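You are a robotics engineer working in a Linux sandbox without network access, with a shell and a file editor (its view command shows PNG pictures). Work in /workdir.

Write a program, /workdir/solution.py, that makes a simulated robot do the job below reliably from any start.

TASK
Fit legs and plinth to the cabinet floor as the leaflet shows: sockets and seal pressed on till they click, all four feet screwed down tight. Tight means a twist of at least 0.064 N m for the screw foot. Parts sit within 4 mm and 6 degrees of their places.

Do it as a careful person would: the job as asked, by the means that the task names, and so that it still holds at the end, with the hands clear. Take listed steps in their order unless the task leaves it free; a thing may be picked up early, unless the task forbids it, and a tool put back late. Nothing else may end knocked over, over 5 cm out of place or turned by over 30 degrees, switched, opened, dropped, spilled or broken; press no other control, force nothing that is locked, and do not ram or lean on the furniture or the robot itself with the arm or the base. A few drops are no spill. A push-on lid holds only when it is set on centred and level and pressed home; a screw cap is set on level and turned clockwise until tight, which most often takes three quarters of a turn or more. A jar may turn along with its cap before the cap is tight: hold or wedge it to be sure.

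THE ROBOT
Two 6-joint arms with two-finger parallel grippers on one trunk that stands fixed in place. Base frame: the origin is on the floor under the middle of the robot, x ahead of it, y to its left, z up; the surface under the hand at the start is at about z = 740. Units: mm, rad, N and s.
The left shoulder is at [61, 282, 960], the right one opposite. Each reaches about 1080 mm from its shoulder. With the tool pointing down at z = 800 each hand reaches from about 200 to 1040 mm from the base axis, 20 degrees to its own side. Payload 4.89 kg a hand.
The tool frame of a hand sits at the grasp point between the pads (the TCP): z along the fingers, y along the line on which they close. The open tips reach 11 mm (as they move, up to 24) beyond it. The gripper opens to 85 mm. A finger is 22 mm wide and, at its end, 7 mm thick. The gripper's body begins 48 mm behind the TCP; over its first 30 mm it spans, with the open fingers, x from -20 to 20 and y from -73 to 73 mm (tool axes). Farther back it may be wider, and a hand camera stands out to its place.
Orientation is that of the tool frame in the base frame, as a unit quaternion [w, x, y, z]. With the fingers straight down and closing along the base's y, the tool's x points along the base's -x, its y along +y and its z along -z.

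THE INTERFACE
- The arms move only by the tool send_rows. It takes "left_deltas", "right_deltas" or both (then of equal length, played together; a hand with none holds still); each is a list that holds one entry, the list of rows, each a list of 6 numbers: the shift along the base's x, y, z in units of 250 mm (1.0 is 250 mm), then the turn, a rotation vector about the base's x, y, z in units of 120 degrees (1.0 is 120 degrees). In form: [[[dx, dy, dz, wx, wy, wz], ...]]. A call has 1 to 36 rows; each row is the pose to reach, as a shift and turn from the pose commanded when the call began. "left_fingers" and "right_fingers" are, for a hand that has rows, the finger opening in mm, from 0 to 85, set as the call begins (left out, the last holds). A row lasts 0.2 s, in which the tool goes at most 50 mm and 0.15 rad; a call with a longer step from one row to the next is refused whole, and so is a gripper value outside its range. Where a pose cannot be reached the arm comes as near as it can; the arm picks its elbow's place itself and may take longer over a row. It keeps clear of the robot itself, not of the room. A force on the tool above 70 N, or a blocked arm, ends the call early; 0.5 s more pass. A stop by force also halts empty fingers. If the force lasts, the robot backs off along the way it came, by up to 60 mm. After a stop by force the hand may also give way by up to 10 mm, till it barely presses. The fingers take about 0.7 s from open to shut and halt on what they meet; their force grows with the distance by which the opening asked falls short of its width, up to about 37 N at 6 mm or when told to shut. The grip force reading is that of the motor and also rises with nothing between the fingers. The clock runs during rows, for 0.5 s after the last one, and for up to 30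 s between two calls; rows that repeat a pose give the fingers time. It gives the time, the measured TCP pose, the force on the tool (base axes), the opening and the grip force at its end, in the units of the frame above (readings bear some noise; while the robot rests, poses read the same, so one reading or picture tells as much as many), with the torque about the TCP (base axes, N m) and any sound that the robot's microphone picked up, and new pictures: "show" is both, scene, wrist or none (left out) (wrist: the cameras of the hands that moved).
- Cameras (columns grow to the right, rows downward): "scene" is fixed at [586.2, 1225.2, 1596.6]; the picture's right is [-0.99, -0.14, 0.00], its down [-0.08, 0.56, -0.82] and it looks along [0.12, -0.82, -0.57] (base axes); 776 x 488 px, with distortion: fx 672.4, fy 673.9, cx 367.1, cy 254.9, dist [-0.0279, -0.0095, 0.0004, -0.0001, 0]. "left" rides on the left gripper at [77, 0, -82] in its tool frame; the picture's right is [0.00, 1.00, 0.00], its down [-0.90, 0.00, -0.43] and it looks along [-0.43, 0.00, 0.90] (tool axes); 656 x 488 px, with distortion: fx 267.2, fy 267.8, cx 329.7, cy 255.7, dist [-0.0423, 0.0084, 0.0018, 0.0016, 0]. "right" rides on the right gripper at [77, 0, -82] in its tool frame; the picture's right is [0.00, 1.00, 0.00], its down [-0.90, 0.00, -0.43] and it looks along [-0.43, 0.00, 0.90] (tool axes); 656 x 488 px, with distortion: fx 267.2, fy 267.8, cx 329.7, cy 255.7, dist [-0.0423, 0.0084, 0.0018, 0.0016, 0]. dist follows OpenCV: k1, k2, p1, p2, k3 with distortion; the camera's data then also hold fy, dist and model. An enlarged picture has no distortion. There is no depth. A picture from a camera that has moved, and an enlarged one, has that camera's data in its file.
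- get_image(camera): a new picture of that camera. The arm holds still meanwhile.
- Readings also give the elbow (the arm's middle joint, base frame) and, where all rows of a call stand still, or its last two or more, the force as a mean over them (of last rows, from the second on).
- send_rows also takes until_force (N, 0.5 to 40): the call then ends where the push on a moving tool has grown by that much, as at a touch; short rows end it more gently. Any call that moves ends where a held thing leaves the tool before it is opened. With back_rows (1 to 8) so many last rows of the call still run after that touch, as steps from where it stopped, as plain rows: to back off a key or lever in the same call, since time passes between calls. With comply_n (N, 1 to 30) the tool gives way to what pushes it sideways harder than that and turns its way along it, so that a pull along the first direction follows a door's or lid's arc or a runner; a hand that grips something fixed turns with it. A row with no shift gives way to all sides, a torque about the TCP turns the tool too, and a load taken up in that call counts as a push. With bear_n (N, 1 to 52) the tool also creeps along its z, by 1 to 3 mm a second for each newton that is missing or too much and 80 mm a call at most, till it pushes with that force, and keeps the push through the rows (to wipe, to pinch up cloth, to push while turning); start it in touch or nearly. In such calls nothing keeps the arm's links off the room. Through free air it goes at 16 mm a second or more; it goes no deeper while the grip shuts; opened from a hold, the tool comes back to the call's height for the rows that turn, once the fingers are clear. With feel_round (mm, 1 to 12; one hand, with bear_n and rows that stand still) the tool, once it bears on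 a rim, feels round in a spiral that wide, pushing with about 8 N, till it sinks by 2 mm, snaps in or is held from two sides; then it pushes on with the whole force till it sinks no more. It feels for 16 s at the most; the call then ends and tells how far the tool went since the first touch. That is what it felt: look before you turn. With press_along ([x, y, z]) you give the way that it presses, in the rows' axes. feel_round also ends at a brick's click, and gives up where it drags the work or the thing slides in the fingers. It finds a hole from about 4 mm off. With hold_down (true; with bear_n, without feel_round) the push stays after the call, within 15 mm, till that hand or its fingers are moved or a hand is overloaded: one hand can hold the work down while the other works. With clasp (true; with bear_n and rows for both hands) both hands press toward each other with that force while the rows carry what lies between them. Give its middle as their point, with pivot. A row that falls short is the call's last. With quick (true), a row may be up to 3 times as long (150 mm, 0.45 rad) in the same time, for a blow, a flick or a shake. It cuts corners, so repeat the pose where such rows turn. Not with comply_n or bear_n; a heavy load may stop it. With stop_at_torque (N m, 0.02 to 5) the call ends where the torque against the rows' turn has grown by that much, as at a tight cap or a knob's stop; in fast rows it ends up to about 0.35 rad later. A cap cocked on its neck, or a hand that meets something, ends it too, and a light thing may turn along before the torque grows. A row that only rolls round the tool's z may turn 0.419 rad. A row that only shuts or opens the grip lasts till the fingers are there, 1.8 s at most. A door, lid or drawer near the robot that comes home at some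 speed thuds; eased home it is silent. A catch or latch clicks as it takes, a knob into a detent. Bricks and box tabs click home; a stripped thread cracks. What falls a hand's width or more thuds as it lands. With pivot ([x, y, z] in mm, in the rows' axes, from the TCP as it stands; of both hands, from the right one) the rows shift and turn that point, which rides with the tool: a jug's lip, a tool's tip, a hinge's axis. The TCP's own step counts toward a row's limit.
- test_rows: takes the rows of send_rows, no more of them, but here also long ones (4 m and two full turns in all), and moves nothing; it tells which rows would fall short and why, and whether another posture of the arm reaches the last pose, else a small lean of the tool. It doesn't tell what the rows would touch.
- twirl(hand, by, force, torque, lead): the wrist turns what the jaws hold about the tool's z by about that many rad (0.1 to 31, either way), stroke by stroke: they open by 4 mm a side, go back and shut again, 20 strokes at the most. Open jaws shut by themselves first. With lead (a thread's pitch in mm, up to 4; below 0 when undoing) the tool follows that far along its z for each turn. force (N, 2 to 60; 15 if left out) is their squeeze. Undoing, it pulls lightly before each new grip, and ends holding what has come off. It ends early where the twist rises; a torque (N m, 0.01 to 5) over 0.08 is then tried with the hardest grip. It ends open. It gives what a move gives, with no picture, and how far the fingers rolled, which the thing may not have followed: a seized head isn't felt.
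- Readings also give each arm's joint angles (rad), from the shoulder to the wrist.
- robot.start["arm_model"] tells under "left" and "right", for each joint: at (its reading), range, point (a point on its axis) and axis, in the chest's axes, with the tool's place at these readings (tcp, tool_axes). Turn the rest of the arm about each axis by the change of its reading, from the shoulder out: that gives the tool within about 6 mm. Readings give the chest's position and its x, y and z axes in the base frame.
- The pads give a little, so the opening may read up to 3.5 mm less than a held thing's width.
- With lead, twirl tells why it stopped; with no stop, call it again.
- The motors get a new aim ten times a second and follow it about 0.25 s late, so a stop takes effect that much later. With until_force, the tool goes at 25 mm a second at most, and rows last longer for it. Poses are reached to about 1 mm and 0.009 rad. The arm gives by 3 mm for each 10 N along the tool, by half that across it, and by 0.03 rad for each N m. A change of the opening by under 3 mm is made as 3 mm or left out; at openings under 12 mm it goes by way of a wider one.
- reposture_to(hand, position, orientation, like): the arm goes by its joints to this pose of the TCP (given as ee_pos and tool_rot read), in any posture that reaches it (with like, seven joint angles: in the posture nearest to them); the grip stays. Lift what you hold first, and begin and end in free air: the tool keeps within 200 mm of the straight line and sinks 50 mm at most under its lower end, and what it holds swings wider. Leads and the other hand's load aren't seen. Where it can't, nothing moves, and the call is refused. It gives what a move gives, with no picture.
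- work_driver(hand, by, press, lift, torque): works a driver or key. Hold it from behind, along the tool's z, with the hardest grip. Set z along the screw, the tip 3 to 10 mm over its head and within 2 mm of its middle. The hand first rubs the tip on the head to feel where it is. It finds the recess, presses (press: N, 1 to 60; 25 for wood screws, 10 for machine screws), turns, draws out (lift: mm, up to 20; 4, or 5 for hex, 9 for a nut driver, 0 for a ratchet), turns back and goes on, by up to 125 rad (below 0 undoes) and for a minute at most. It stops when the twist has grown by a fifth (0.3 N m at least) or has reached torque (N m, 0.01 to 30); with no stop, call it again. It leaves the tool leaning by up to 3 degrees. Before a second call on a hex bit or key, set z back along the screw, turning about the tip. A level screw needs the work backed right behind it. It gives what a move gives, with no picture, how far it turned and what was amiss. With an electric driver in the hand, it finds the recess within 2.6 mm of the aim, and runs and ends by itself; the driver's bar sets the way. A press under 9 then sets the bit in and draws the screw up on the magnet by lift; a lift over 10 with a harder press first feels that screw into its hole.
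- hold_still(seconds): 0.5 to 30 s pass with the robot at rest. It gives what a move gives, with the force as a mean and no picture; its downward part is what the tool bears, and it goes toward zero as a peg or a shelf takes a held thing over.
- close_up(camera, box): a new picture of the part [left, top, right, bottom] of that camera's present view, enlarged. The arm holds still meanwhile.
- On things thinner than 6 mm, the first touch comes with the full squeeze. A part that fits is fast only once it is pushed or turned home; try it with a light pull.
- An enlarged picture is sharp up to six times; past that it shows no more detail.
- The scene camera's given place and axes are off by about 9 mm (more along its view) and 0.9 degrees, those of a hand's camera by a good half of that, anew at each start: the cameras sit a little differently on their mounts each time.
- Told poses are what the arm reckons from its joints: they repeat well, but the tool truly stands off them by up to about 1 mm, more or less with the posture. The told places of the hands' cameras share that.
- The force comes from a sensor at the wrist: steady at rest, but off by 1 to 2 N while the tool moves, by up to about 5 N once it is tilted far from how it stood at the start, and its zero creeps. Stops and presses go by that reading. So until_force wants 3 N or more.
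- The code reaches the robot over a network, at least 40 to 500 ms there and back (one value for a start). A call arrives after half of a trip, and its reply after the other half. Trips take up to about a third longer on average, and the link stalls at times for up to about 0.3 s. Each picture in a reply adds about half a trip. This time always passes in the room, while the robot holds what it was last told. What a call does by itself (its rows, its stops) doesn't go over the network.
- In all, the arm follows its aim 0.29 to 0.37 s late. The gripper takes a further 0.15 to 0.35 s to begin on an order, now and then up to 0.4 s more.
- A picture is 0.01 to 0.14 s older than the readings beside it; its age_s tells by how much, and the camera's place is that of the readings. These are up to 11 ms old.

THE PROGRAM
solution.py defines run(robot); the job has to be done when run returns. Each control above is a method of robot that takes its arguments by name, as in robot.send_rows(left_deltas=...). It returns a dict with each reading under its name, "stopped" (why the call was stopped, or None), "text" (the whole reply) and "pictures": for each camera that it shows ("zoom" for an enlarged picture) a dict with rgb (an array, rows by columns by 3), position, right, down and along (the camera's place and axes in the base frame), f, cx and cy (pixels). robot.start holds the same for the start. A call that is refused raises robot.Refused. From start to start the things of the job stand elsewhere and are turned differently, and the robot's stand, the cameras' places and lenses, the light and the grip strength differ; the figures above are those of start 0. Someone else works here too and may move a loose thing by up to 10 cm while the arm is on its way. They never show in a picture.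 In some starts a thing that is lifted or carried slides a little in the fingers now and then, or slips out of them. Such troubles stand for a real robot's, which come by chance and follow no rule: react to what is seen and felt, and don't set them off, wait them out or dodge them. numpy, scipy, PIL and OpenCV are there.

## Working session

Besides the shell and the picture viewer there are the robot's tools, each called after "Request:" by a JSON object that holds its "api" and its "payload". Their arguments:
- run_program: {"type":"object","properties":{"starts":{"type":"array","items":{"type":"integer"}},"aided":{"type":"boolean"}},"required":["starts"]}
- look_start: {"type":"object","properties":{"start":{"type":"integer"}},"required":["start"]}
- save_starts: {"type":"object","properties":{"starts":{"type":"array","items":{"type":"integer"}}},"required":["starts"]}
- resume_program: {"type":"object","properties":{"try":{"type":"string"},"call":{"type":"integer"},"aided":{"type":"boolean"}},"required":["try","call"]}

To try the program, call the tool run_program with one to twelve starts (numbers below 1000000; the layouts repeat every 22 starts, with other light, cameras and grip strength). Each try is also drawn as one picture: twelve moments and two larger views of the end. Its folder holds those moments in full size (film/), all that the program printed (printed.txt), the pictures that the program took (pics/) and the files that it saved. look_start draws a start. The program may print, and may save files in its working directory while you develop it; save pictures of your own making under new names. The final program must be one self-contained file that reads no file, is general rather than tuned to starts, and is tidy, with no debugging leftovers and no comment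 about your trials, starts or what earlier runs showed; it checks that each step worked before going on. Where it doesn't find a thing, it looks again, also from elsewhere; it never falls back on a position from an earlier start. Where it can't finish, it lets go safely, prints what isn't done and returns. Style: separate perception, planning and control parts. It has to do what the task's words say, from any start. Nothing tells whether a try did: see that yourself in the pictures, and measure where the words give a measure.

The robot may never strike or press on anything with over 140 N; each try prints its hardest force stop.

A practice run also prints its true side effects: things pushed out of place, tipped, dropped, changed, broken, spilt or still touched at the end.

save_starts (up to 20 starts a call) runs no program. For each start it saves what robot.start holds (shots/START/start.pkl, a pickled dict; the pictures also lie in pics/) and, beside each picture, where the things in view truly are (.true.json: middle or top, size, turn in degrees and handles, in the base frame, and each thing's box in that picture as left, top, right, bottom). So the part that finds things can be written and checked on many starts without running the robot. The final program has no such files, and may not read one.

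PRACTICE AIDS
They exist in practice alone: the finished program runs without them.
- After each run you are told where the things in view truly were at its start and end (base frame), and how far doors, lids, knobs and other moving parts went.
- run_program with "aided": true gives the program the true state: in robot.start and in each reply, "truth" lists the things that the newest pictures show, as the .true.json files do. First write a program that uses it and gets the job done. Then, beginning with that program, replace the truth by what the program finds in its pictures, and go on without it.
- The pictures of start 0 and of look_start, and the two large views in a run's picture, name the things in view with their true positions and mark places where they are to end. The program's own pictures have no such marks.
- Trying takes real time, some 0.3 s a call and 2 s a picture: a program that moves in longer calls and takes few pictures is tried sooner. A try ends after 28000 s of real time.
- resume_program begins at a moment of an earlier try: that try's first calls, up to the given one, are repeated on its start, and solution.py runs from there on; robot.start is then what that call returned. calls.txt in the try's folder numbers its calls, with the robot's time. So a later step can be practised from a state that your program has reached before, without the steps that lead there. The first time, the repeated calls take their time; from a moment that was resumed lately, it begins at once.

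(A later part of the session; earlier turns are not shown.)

```bash
cd /workdir && cat src/e_job.py
```

```text
# ======================================================================================
# The job
# ======================================================================================

# Views of the floor that calibrate a camera: bearing (toward the other arm), slant, distance.
CALIBRATION_VIEWS = [(-30, 25, 330), (0, 45, 400), (0, 10, 300), (50, 30, 340), (100, 30, 340)]
# Views of an arm's own side of the kit: a point in the floor's frame, then as above.
SURVEY_VIEWS = [((30, 320), 90, 35, 400), ((30, 320), 45, 35, 400), ((30, 320), 0, 40, 420),
                ((-60, 320), 0, 5, 340), ((150, 200), 0, 28, 340), ((150, 420), 0, 22, 340),
                ((30, 320), -60, 35, 400)]
# Views around the place where a thing was lost.
SEARCH_VIEWS = [(-70, 35, 360), (-25, 40, 380), (0, 8, 330), (30, 40, 380), (80, 35, 360)]
# Views in which a long part shows with both of its ends.
LONG_VIEWS = [(-65, 35, 330), (0, 15, 330), (65, 35, 330)]

SNAPS = ("snap", "click")
TOLERANCE = 4, 6    # mm and degrees by which a part may be off its place
PLAY = 2.2, 4       # beyond which it is shifted there
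FOOT_PITCH = 3.0    # mm for each turn
FOOT_TORQUE = 0.25  # N m; well over what counts as tight, as the wrist's sensor is not exact


class Surveyor:
    """Moves the cameras about, and keeps the scene true to what they show."""

    def __init__(self, robot):
        self.robot = robot
        self.arms = [Arm(robot, side) for side in ("left", "right")]
        self.scene = None
        self.doubts = []    # places near which things have got lost
        self.stale = False  # whether the whole scene is in doubt
        self.rounds = itertools.cycle((0, 17, -17))

    def other(self, arm):
        return self.arms[1 - self.arms.index(arm)]

    def nearest(self, point):
        return min(self.arms, key=lambda arm: norm(point - arm.kinematics.base))

    def obstacles(self, arm, but=None):
        return self.scene.obstacles(but) + self.other(arm).solids()

    def fly(self, arm, goal):
        """Take an empty hand to a pose, if it can be done high over all that may have moved."""
        path = arm.way_to(goal, self.obstacles(arm) + self.scene.headroom())
        if path:
            arm.follow(path)
        else:
            arm.travel(goal, self.obstacles(arm))

    def park(self, arm):
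        place = shift(420, 580 * arm.kinematics.sign, 1020) @ FINGERS_DOWN
        if norm(arm.pose[:3, 3] - place[:3, 3]) > 20:
            self.fly(arm, place)

    def take_turn(self, arm):
        self.park(self.other(arm))

    def look_at(self, arm, target, bearing, slant, distance):
        """Pictures of a point from the given side, or from as near to that as the arm gets."""
        way = target - arm.kinematics.base
        wanted = np.array([-arm.kinematics.sign * bearing, slant, distance])
        easy = np.array([np.degrees(np.arctan2(way[1], way[0])), 55, 450])
        for share in (0, 0.15, 0.3, 0.5, 0.75):
            tool = vantage(arm.mount, target, *(wanted + share * (easy - wanted)))
            path = arm.way_to(tool, self.obstacles(arm) + self.scene.headroom(), 18)
            if path:
                arm.follow(path)
                arm.open(WIDE_OPEN)
                return [arm.look()]
        return []

    def look_round(self, arm, target, sights):
        self.take_turn(arm)
        return [view for sight in sights for view in self.look_at(arm, target, *sight)]

    def locate_floor(self):
        """The floor's rough pose, from the first pictures or from more with the hands turned."""
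        pictures = self.robot.start["pictures"]
        views = [arm.view(pictures[arm.side]) for arm in self.arms]
        for bearing in (30, 60, 0, None):
            floor = find_floor(views, 740 - BENCH_Z)
            if floor is not None:
                return floor
            for arm in self.arms if bearing is not None else ():
                aside = turn("z", -arm.kinematics.sign * bearing) @ turn("y", -15) @ FINGERS_DOWN
                arm.travel(shift(*arm.pose[:3, 3] + 20 * UP) @ aside, self.other(arm).solids())
                views.append(arm.look())
        raise Trouble("the cabinet floor is not in sight")

    def calibrate(self, arm):
        """Find how the arm's camera sits, and the floor with it; returns the pictures taken."""
        floor, views = self.scene.floor, []
        for spin_by in (0, 20, -20):
            for bearing, slant, distance in CALIBRATION_VIEWS:
                views += self.look_at(arm, floor.centre, bearing + spin_by, slant, distance)
            result = calibrate(views, floor.pose)
            if result:
                arm.correction, floor.pose = result
                log("calibrated", arm.side, len(views), arm.correction[:3, 3].round(2), floor.pose[:3, 3].round(2))  # DEV
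                for view in views:
                    view.correct(arm.correction)
                return views
        raise Trouble("the holes of the cabinet floor cannot be made out")

    def survey(self):
        """Look over the whole kit with both hands, each time from somewhat other sides."""
        views, spin_by = [], next(self.rounds)
        first = self.scene is None
        if first:
            self.scene = Scene(self.locate_floor())
        for arm in self.arms[::-1]:
            self.take_turn(arm)
            if first:
                views += self.calibrate(arm)
            for (x, y), bearing, *sight in SURVEY_VIEWS:
                target = apply(self.scene.floor.pose, np.array([[x, y * arm.kinematics.sign, 0]]))
                views += self.look_at(arm, target[0], bearing + spin_by, *sight)
        self.scene.follow_floor(views)
        self.scene.discover(views)
        self.stale = False

    def search(self, place):
        """Look all round a place where a thing has got lost."""
        place = np.r_[place[:2], self.scene.floor.pose[2, 3]]
        self.scene.discover(self.look_round(self.nearest(place), place, SEARCH_VIEWS))

    def lose(self, thing):
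        if thing in self.scene.things and not thing.fast:
            self.scene.forget(thing)
            self.doubts.append(thing.centre)

    def find_lost(self):
        """Look for what has got lost, and everywhere if the next part is still not known."""
        doubted = bool(self.doubts)
        while self.doubts:
            place = self.doubts.pop()
            if self.scene.missing() and not self.stale:
                log("  search", place.round(), [s.name for s in self.scene.missing()])  # DEV
                self.search(place)
        lacking = any(not self.scene.loose(shape) for shape, _ in self.scene.vacant()[:1])
        if self.stale or lacking or doubted and self.scene.missing():
            log("  survey", [s.name for s in self.scene.missing()])  # DEV
            self.survey()

    def watch(self, arm):
        """Make sure that the loose things in sight are still where they were."""
        gone = self.scene.gone([thing for thing in self.scene.loose() if not thing.fast],
                               [arm.look()])
        for thing in gone:
            self.lose(thing)
        if gone:
            raise Trouble(f"a {gone[0].shape.name} has moved")

    def inspect(self, arm, thing, slack, guesses=()):
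        """Measure a thing anew from close by."""
        views = [arm.zoom(thing.skin)]
        fit = self.scene.refit(thing, views, slack, guesses)
        log(f"  inspect q {fit.quality:.2f}/{fit.samples}", diff(thing.shape, thing.pose, fit.pose))  # DEV
        snap("look", views[0], thing.shape, fit.pose)  # DEV
        if fit.quality < 0.33:
            self.lose(thing)
            raise Trouble(f"the {thing.shape.name} is not where it was thought to be")
        thing.pose = fit.pose

    def examine(self, arm, thing):
        """Measure a long part from several sides, as its ends do not show from close by."""
        views = self.look_round(arm, thing.centre, LONG_VIEWS)
        fit = best_fit(thing.shape, [thing.pose], views, self.scene.obstacles(thing).grown(-1))
        log(f"  examine q {fit.quality:.2f}/{fit.samples}", diff(thing.shape, thing.pose, fit.pose))  # DEV
        if fit.quality < 0.36 or np.any(np.greater(thing.shape.differs(fit.pose, thing.pose), 10)):
            self.lose(thing)
            raise Trouble(f"the {thing.shape.name} is not where it was thought to be")
        thing.pose = thing.shape.twin_near(fit.pose, thing.pose)

    def gauge(self, arm):
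        """Measure the front of the floor with what is fitted there."""
        front = apply(self.scene.floor.pose, np.array([[70, 0, 40]]))[0]
        if not self.scene.gauge(self.look_round(arm, front, LONG_VIEWS)):
            self.stale = True
            raise Trouble("the fitted parts are not where they were thought to be")

    def check_grasp(self, transfer):
        """See how a thing truly sits in the hand; returns how far it has slid in the fingers."""
        arm, thing, shape = transfer.arm, transfer.thing, transfer.thing.shape
        thing.pose = arm.pose @ inv(transfer.grasp)
        pads = (arm.pose @ (0, 0, finger_reach(transfer.width) - 10, 1))[:3]
        drops = range(0, 40 if shape in (TUBE, BOARD) else 20, 8)
        slack = (0.6, 0.008) if shape.long else (1, 1, 1, 0.03, 0.03, 0.3 if shape.round else 0.03)

        def slide(pose):
            return norm(apply(pose @ inv(thing.pose), pads[None]) - pads)

        guesses = [shift(z=-drop) @ thing.pose for drop in drops[1:]]
        guesses += [thing.pose @ turn("z", roll) for roll in (-30, -15, 15, 30) if shape is TUBE]
        views = [arm.zoom(thing.skin)]
        fit = self.scene.refit(thing, views, slack, guesses)
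        if fit.quality < 0.62 or slide(fit.pose) > 8:
            guesses = [nudge(thing.pose, np.r_[-drop * UP, swing * arm.pose[:3, 1]], pads)
                       for drop in drops for swing in np.radians(range(-28, 29, 7))]
            log(f"  first q {fit.quality:.2f}/{fit.samples}", diff(thing.shape, thing.pose, fit.pose, arm.pose))  # DEV
            fit = self.scene.refit(thing, [arm.look()], (3, 0.1), guesses + [fit.pose])
            log(f"  slid? q {fit.quality:.2f}/{fit.samples}", diff(thing.shape, thing.pose, fit.pose, arm.pose))  # DEV
            views = [arm.zoom(apply(fit.pose, shape.skin))]
            fit = self.scene.refit(thing, views, slack, [fit.pose])
        log(f"  in hand q {fit.quality:.2f}/{fit.samples}", diff(thing.shape, thing.pose, fit.pose, arm.pose))  # DEV
        snap("hand", views[0], thing.shape, fit.pose)  # DEV
        if fit.quality < 0.33:
            return np.inf if fit.samples > 50 else 0.0
        slid = slide(fit.pose)
        thing.pose, transfer.grasp = fit.pose, inv(fit.pose) @ arm.pose
        arm.load = Load(transfer.width, shape, transfer.grasp)
        return slid

    def measure_host(self, arm, host, marks):
        """Where the marks of a host truly are, if they can be made out."""
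        views = [arm.zoom(host.skin if host.shape is BOARD else marks)]
        slack = np.r_[2, 2, 0.7, np.array([0.5, 0.5, 2]) / host.shape.radius]
        fit = self.scene.refit(host, views, slack)
        log(f"  host q {fit.quality:.2f}/{fit.samples}", diff(host.shape, host.pose, fit.pose))  # DEV
        snap("host", views[0], host.shape, fit.pose)  # DEV
        if fit.quality > 0.35 and fit.samples > 10:
            return apply(fit.pose @ inv(host.pose), marks)
        if fit.quality < 0.2 and fit.samples > 15:
            self.stale = True
            raise Trouble(f"the {host.shape.name} is not where it was thought to be")
        return None

    def locate_seat(self, transfer):
        """Carry a part near its seat, and find where it is to be let go."""
        arm, thing, end = transfer.arm, transfer.thing, transfer.end
        host, marks = self.scene.marks(thing.shape, end.seat)
        obstacles, visited = self.obstacles(arm, thing), []
        for tool in itertools.islice(plan_lookouts(arm, transfer, marks, obstacles), 40):
            fresh = all(norm(tool[:3, 3] - place) > 35 for place in visited)
            path = fresh and len(visited) < 3 and arm.way_to(tool, obstacles)
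            if path:
                arm.follow(path)
                visited.append(tool[:3, 3])
                if self.check_grasp(transfer) == np.inf:
                    raise Trouble(f"the {thing.shape.name} has swung round in the fingers")
                if thing.shape is BOARD:
                    break
                moved = self.measure_host(arm, host, marks)
                if moved is not None:
                    return follow_marks(end.pose, marks, moved)
        if not visited:
            raise Trouble(f"there is no free way to the seat of the {thing.shape.name}")
        return end.pose


class Fitter(Surveyor):
    """Fits the parts with both arms, one at a time."""

    def __init__(self, robot):
        super().__init__(robot)
        self.carried = None  # the transfer whose thing is in a hand

    def reach(self, arm, tool, opening):
        """Bring an empty hand over a pose, look that nothing has moved, and come down to it."""
        self.take_turn(arm)
        over = above(arm.kinematics, tool, Load(max(opening, arm.gap)), self.scene.headroom())
        self.fly(arm, over)
        arm.open(opening)
        self.watch(arm)
        if norm(over[:3, 3] - tool[:3, 3]) > 1:
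            arm.travel(tool, self.obstacles(arm), wary=True)

    def back_out(self, arm, opening, by=APPROACH):
        arm.open(opening)
        arm.grope(arm.pose @ shift(z=-by), 8)

    def take_hold(self, transfer):
        arm, thing = transfer.arm, transfer.thing
        self.reach(arm, thing.pose @ transfer.grasp @ shift(z=-APPROACH), transfer.openings[0])
        self.inspect(arm, thing, (0.7, 0.015))
        tool = thing.pose @ transfer.grasp
        arm.move(tool @ shift(z=-APPROACH))
        arm.grope(tool, 6)
        log("  at grasp", (arm.pose[:3, 3] - tool[:3, 3]).round(1))  # DEV
        if norm(arm.pose[:3, 3] - tool[:3, 3]) > 3 or not arm.grip(transfer.width):
            log("  gap", arm.gap)  # DEV
            self.scene.spurned.append(tool)
            self.lose(thing)
            self.back_out(arm, transfer.openings[0])
            raise Trouble(f"the hand did not get hold of the {thing.shape.name}")

    def pick(self, transfer):
        arm, thing = transfer.arm, transfer.thing
        self.take_hold(transfer)
        self.carried, transfer.grasp, thing.jammed = transfer, inv(thing.pose) @ arm.pose, False
        arm.load = Load(transfer.width, thing.shape, transfer.grasp)
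        lifted = arm.grope(shift(z=transfer.lift) @ arm.pose, 14)
        log("  lifted", arm.gap, arm.force)  # DEV
        if not lifted or self.check_grasp(transfer) > 9:
            self.abandon(transfer)
            raise Trouble(f"the {thing.shape.name} did not come up with the hand")

    def let_go(self, transfer, rests=()):
        """Open the hand, draw it back and see where the thing has come to rest."""
        arm, thing = transfer.arm, transfer.thing
        thing.pose = rests[0] if rests else arm.pose @ inv(transfer.grasp)
        self.carried = None
        self.back_out(arm, transfer.openings[1])
        if not thing.fast:
            self.inspect(arm, thing, (2, 0.05), rests[1:])

    def abandon(self, transfer):
        """Lower what may be left in a hand till it touches, let go, and have it searched for."""
        arm, thing, self.carried = transfer.arm, transfer.thing, None
        with contextlib.suppress(Trouble):
            if arm.width:
                arm.grope(shift(z=-250) @ arm.pose, 4)
        thing.pose = arm.pose @ inv(transfer.grasp)
        self.lose(thing)
        self.back_out(arm, transfer.width + 10)

    def set_down(self, transfer):
        arm, over = transfer.arm, shift(z=LIFT) @ transfer.end.pose
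        arm.travel(over @ transfer.grasp, self.obstacles(arm, transfer.thing))
        self.check_grasp(transfer)
        arm.move(over @ transfer.grasp)
        if arm.grope(shift(z=6 - LIFT) @ arm.pose, 5):
            arm.grope(shift(z=-14) @ arm.pose, 3, 1.5)
        self.let_go(transfer)

    def push_in(self, transfer, goal):
        """Lower a held part to the goal, feeling for the way; tell whether it has gone in."""
        arm, thing = transfer.arm, transfer.thing
        joint, tool = JOINTS[thing.shape], goal @ transfer.grasp

        def height():
            return arm.pose[2, 3] - tool[2, 3]

        def wiggle():
            angles = np.radians(joint.wiggle) * np.sin(np.linspace(0, 4 * np.pi, 25))
            arm.press(8, [nudge(arm.pose, np.r_[0, 0, 0, angle * UP], goal[:3, 3])
                          for angle in angles])

        def feel():
            arm.press(min(joint.push, 15), feel_round=3)

        def press():
            for force in np.linspace(16, joint.push, 5):
                if not done():
                    arm.press(force, [arm.pose] * 6)
                    log(f"    {force:.0f} N h {height():.1f}", (arm.force - zero).round(1))  # DEV

        def done():
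            thing.fast = joint.snaps and arm.heard(*SNAPS)
            return thing.fast or height() < joint.home

        arm.move(shift(z=transfer.end.rise - 8) @ tool)
        zero = arm.weigh()
        arm.sounds.clear()
        arm.grope(shift(z=-2) @ tool, 4, 3.0)
        log(f"  touch h {height():.1f}", (arm.pose[:3, 3] - tool[:3, 3])[:2].round(1), (arm.force - zero).round(1))  # DEV
        for step in (press, feel, press, wiggle, press) if joint.snaps else (feel, wiggle, feel):
            if done():
                break
            step()
            log(f"  {step.__name__} h {height():.1f}", (arm.pose[:3, 3] - tool[:3, 3])[:2].round(1), (arm.force - zero).round(1))  # DEV
            arm.unload(zero)
            log(f"  unloaded h {height():.1f}", (arm.pose[:3, 3] - tool[:3, 3])[:2].round(1), (arm.force - zero).round(1))  # DEV
        return done() or joint.snaps and height() < joint.entry - 3

    def insert(self, transfer):
        arm, thing, end = transfer.arm, transfer.thing, transfer.end
        joint = JOINTS[thing.shape]
        for _ in range(3):
            goal = self.locate_seat(transfer)
            stops = np.array([goal, shift(z=end.rise - 8) @ goal]) @ transfer.grasp
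            if (arm.kinematics.solve(stops)[1].min() < -1
                    or Load(transfer.width).clearance(stops[0], self.obstacles(arm, thing)) < -2):
                raise Trouble(f"the {thing.shape.name} has slid too far in the fingers")
            arm.move(shift(z=end.rise) @ goal @ transfer.grasp)
            if self.push_in(transfer, goal):
                seat = shift(z=self.scene.seat(thing.shape, end.seat)[2, 3] - goal[2, 3]) @ goal
                rises = (0, 4, 8, 12) if joint.snaps else (0,) if thing.shape is CLIP else ()
                return self.let_go(transfer, [shift(z=rise) @ seat for rise in rises])
            arm.grope(shift(z=stops[1, 2, 3] + 8 - arm.pose[2, 3]) @ arm.pose, 12)
        raise Trouble(f"the {thing.shape.name} does not go in")

    def come_from_above(self, thing, point, pad, opening):
        """Bring a hand close over a point of a thing; returns the arm and its pose at the point."""
        plan = plan_from_above(self.arms, apply(thing.pose, point[None])[0], pad, opening,
                               self.scene.obstacles(thing))
        if not plan:
            raise Trouble(f"no hand reaches the top of the {thing.shape.name}")
        arm, tool = plan
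        log("  from above", arm.side, f"{180 - lean(tool):.0f}")  # DEV
        place = apply(thing.pose, point[None])[0]
        self.reach(arm, raised(arm.kinematics, tool, tool[2, 3] + 45), opening)
        self.inspect(arm, thing, (1.5, 0.015))
        tool = shift(*apply(thing.pose, point[None])[0] - place) @ tool
        arm.move(shift(z=20) @ tool)
        return arm, tool

    def press_home(self, thing, seat):
        """Press a part that has not snapped in yet, with the finger tips on its top."""
        opening = 26 if thing.shape is SOCKET else 0
        top = thing.shape.skin[:, 2].max()
        for along in (0,) if thing.shape is SOCKET else (0, -100, 100, 0):
            arm, tool = self.come_from_above(
                thing, np.array([along, 0, top]),
                lambda slant: (9 * (slant > 2), 0, finger_reach(opening)), opening)
            zero = arm.weigh()
            arm.sounds.clear()
            arm.grope(shift(z=-10) @ tool, 4, 3.0)
            log(f"  tips touch {arm.pose[2, 3] - tool[2, 3]:.1f}", (arm.force - zero).round(1))  # DEV
            arm.press(52, [arm.pose] * 16)
            log(f"  tips press {arm.pose[2, 3] - tool[2, 3]:.1f}", (arm.force - zero).round(1))  # DEV
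            arm.unload(zero)
            thing.fast = arm.heard(*SNAPS)
            self.back_out(arm, opening)
            if thing.fast:
                return
            self.inspect(arm, thing, (2, 0.03))
        thing.jammed = True
        raise Trouble(f"the {thing.shape.name} does not snap in")

    def screw(self, foot, seat):
        """Turn a foot down its thread until it is tight."""
        arm, tool = self.come_from_above(foot, 29 * UP, lambda _: (0, 0, finger_reach(54) - 14), 72)
        left = self.scene.rise_over_seat(foot, seat)
        arm.grope(tool, 6)
        tight, turns = False, 0.0
        arm.sounds.clear()
        for _ in range(8):
            arm.call("twirl", hand=arm.side, by=6.3, force=25, torque=FOOT_TORQUE, lead=FOOT_PITCH)
            rolled = abs(arm.reply.get("fingers rolled", 6.3))
            tight = "twist" in (arm.reply["stopped"] or "") and rolled < 0.5
            turns += rolled / (2 * np.pi)
            log("  twirl", f"{rolled:.2f}", (arm.pose[:3, 3] - tool[:3, 3]).round(1), arm.force, arm.reply["clock"], [k for k in arm.reply if "left" not in k and "right" not in k] if turns < 1.1 else "")  # DEV
            sunk = shift(z=-min(FOOT_PITCH * turns, left))
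            arm.move(sunk @ tool)
            if tight:
                break
        foot.pose = sunk @ foot.pose
        arm.open(72)
        arm.grope(shift(z=20) @ arm.pose, 8)
        arm.move(raised(arm.kinematics, arm.pose, arm.pose[2, 3] + 25))
        self.inspect(arm, foot, (2, 0.03))
        if not tight or self.scene.rise_over_seat(foot, seat) > 3:
            raise Trouble("the screw foot does not come tight")
        foot.fast = True

    def adjust(self, transfer):
        """Shift a fitted part a little, without lifting it."""
        arm, thing = transfer.arm, transfer.thing
        move = transfer.end.pose @ inv(thing.pose)
        log(f"  adjust {thing.shape.name} {arm.side} tilt {180 - lean(transfer.grasp):.0f}", diff(thing.shape, thing.pose, transfer.end.pose))  # DEV
        self.take_hold(transfer)
        with contextlib.suppress(Trouble):
            arm.move(move @ arm.pose)
        log("  moved", arm.force)  # DEV
        thing.pose = move @ thing.pose
        self.back_out(arm, transfer.openings[1])

    def true_up(self, arm):
        """The clips and the plinth have play; measure them, and shift what stands off its place."""
        self.gauge(arm)
        for _ in range(3):
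            transfers = (plan_adjustment(self.arms, self.scene, thing)
                         for thing in self.scene.astray(*PLAY))
            transfer = next(filter(None, transfers), None)
            if not transfer:
                break
            self.adjust(transfer)
            self.gauge(arm)

    def prepare(self, transfer):
        """A long part would hide its seat and its own ends; both are measured beforehand."""
        shape, end = transfer.thing.shape, transfer.end
        if end.seat is not None:
            on_seat = inv(self.scene.seat(shape, end.seat)) @ end.pose
            self.true_up(transfer.arm)
            end.pose = self.scene.seat(shape, end.seat) @ on_seat
        self.examine(transfer.arm, transfer.thing)

    def on_seat(self, shape, seat):
        """The loose part that sits on a seat, if there is one; it may not be fast yet."""
        joint = JOINTS[shape]
        most = joint.entry + 3 if joint.snaps else 14 if shape is FOOT else 5
        return next((thing for thing in self.scene.loose(shape) if thing.fast
                     or not thing.jammed and self.scene.rise_over_seat(thing, seat) < most), None)

    def advance(self, shape, seat):
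        """Take the next step toward filling a seat."""
        if not self.scene.loose(shape):
            raise Trouble(f"no {shape.name} is to be found")
        thing = self.on_seat(shape, seat)
        if thing:
            if shape is FOOT:
                self.screw(thing, seat)
            elif JOINTS[shape].snaps and not thing.fast:
                self.press_home(thing, seat)
            log("  off seat", diff(shape, self.scene.seat(shape, seat), thing.pose))  # DEV
            thing.pose, thing.seat = self.scene.seat(shape, seat), seat
            return
        transfer = plan_transfer(self.arms, self.scene, shape, seat)
        if not transfer:
            for thing in self.scene.loose(shape):
                self.lose(thing)
            raise Trouble(f"no way is found to bring a {shape.name} to its place")
        log(f"{shape.name} {seat} [{CLOCK[0]:.0f} s]: {transfer.arm.side} from", transfer.thing.centre.round(), f"tilt {180 - lean(transfer.grasp):.0f} cost {transfer.cost:.1f}", "rest" if transfer.end.seat is None else "")  # DEV
        if transfer.thing.shape.long:
            self.prepare(transfer)
        self.pick(transfer)
        if transfer.end.seat is None:
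            self.set_down(transfer)
        else:
            self.insert(transfer)

    def empty_hands(self):
        """After a mishap: set down what is still held, or note where it has slipped out."""
        transfer = self.carried
        for attempt in range(3):
            if not self.carried or not transfer.arm.width:
                break
            arm = transfer.arm
            with contextlib.suppress(Trouble):
                arm.grope(raised(arm.kinematics, arm.pose, arm.pose[2, 3] + 30), 10)
                self.check_grasp(transfer)
                obstacles = self.obstacles(arm, transfer.thing)
                rests = (rest for rest in plan_rests(self.scene, transfer)[attempt:]
                         if arm.way_to(shift(z=LIFT) @ rest.tools[0], obstacles))
                for rest in itertools.islice(rests, 1):
                    transfer.end, transfer.openings = rest, (None, rest.crowding(0)[1])
                    self.set_down(transfer)
        if self.carried:
            self.abandon(transfer)

    def work(self):
        """Fill the seats in their order, and put up with a number of mishaps at each."""
        self.survey()
        self.stale = bool(self.scene.missing())
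        steps = collections.Counter()
        while steps[len(self.scene.vacant())] < 16:
            try:
                self.find_lost()
                if not self.scene.vacant():
                    return self.true_up(self.nearest(self.scene.floor.centre))
                self.advance(*self.scene.vacant()[0])
            except Trouble as trouble:
                print(f"Mishap: {trouble}.")
                log("TROUBLE", trouble, CLOCK[0])  # DEV
                steps[len(self.scene.vacant())] += 1
                self.empty_hands()
            steps[len(self.scene.vacant())] += 1
        raise Trouble("the same step has failed again and again")

    def withdraw(self):
        for arm in self.arms if self.scene else ():
            try:
                self.park(arm)
            except Trouble as trouble:
                print("While withdrawing:", trouble)


def shortcomings(scene):
    if not scene:
        return ["no part is fitted"]
    return ([f"{shape.name} {seat + 1} is not fitted" for shape, seat in scene.vacant()]
            + [f"{thing.shape.name} {thing.seat + 1} is off its place"
               for thing in scene.astray(*TOLERANCE)])


def run(robot):
    fitter = Fitter(robot)
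    try:
        fitter.work()
    except Trouble as trouble:
        print(f"Stopped: {trouble}.")
    fitter.withdraw()
    left = shortcomings(fitter.scene)
    print(f"Not done: {', '.join(left)}." if left else "All parts are fitted.")
```

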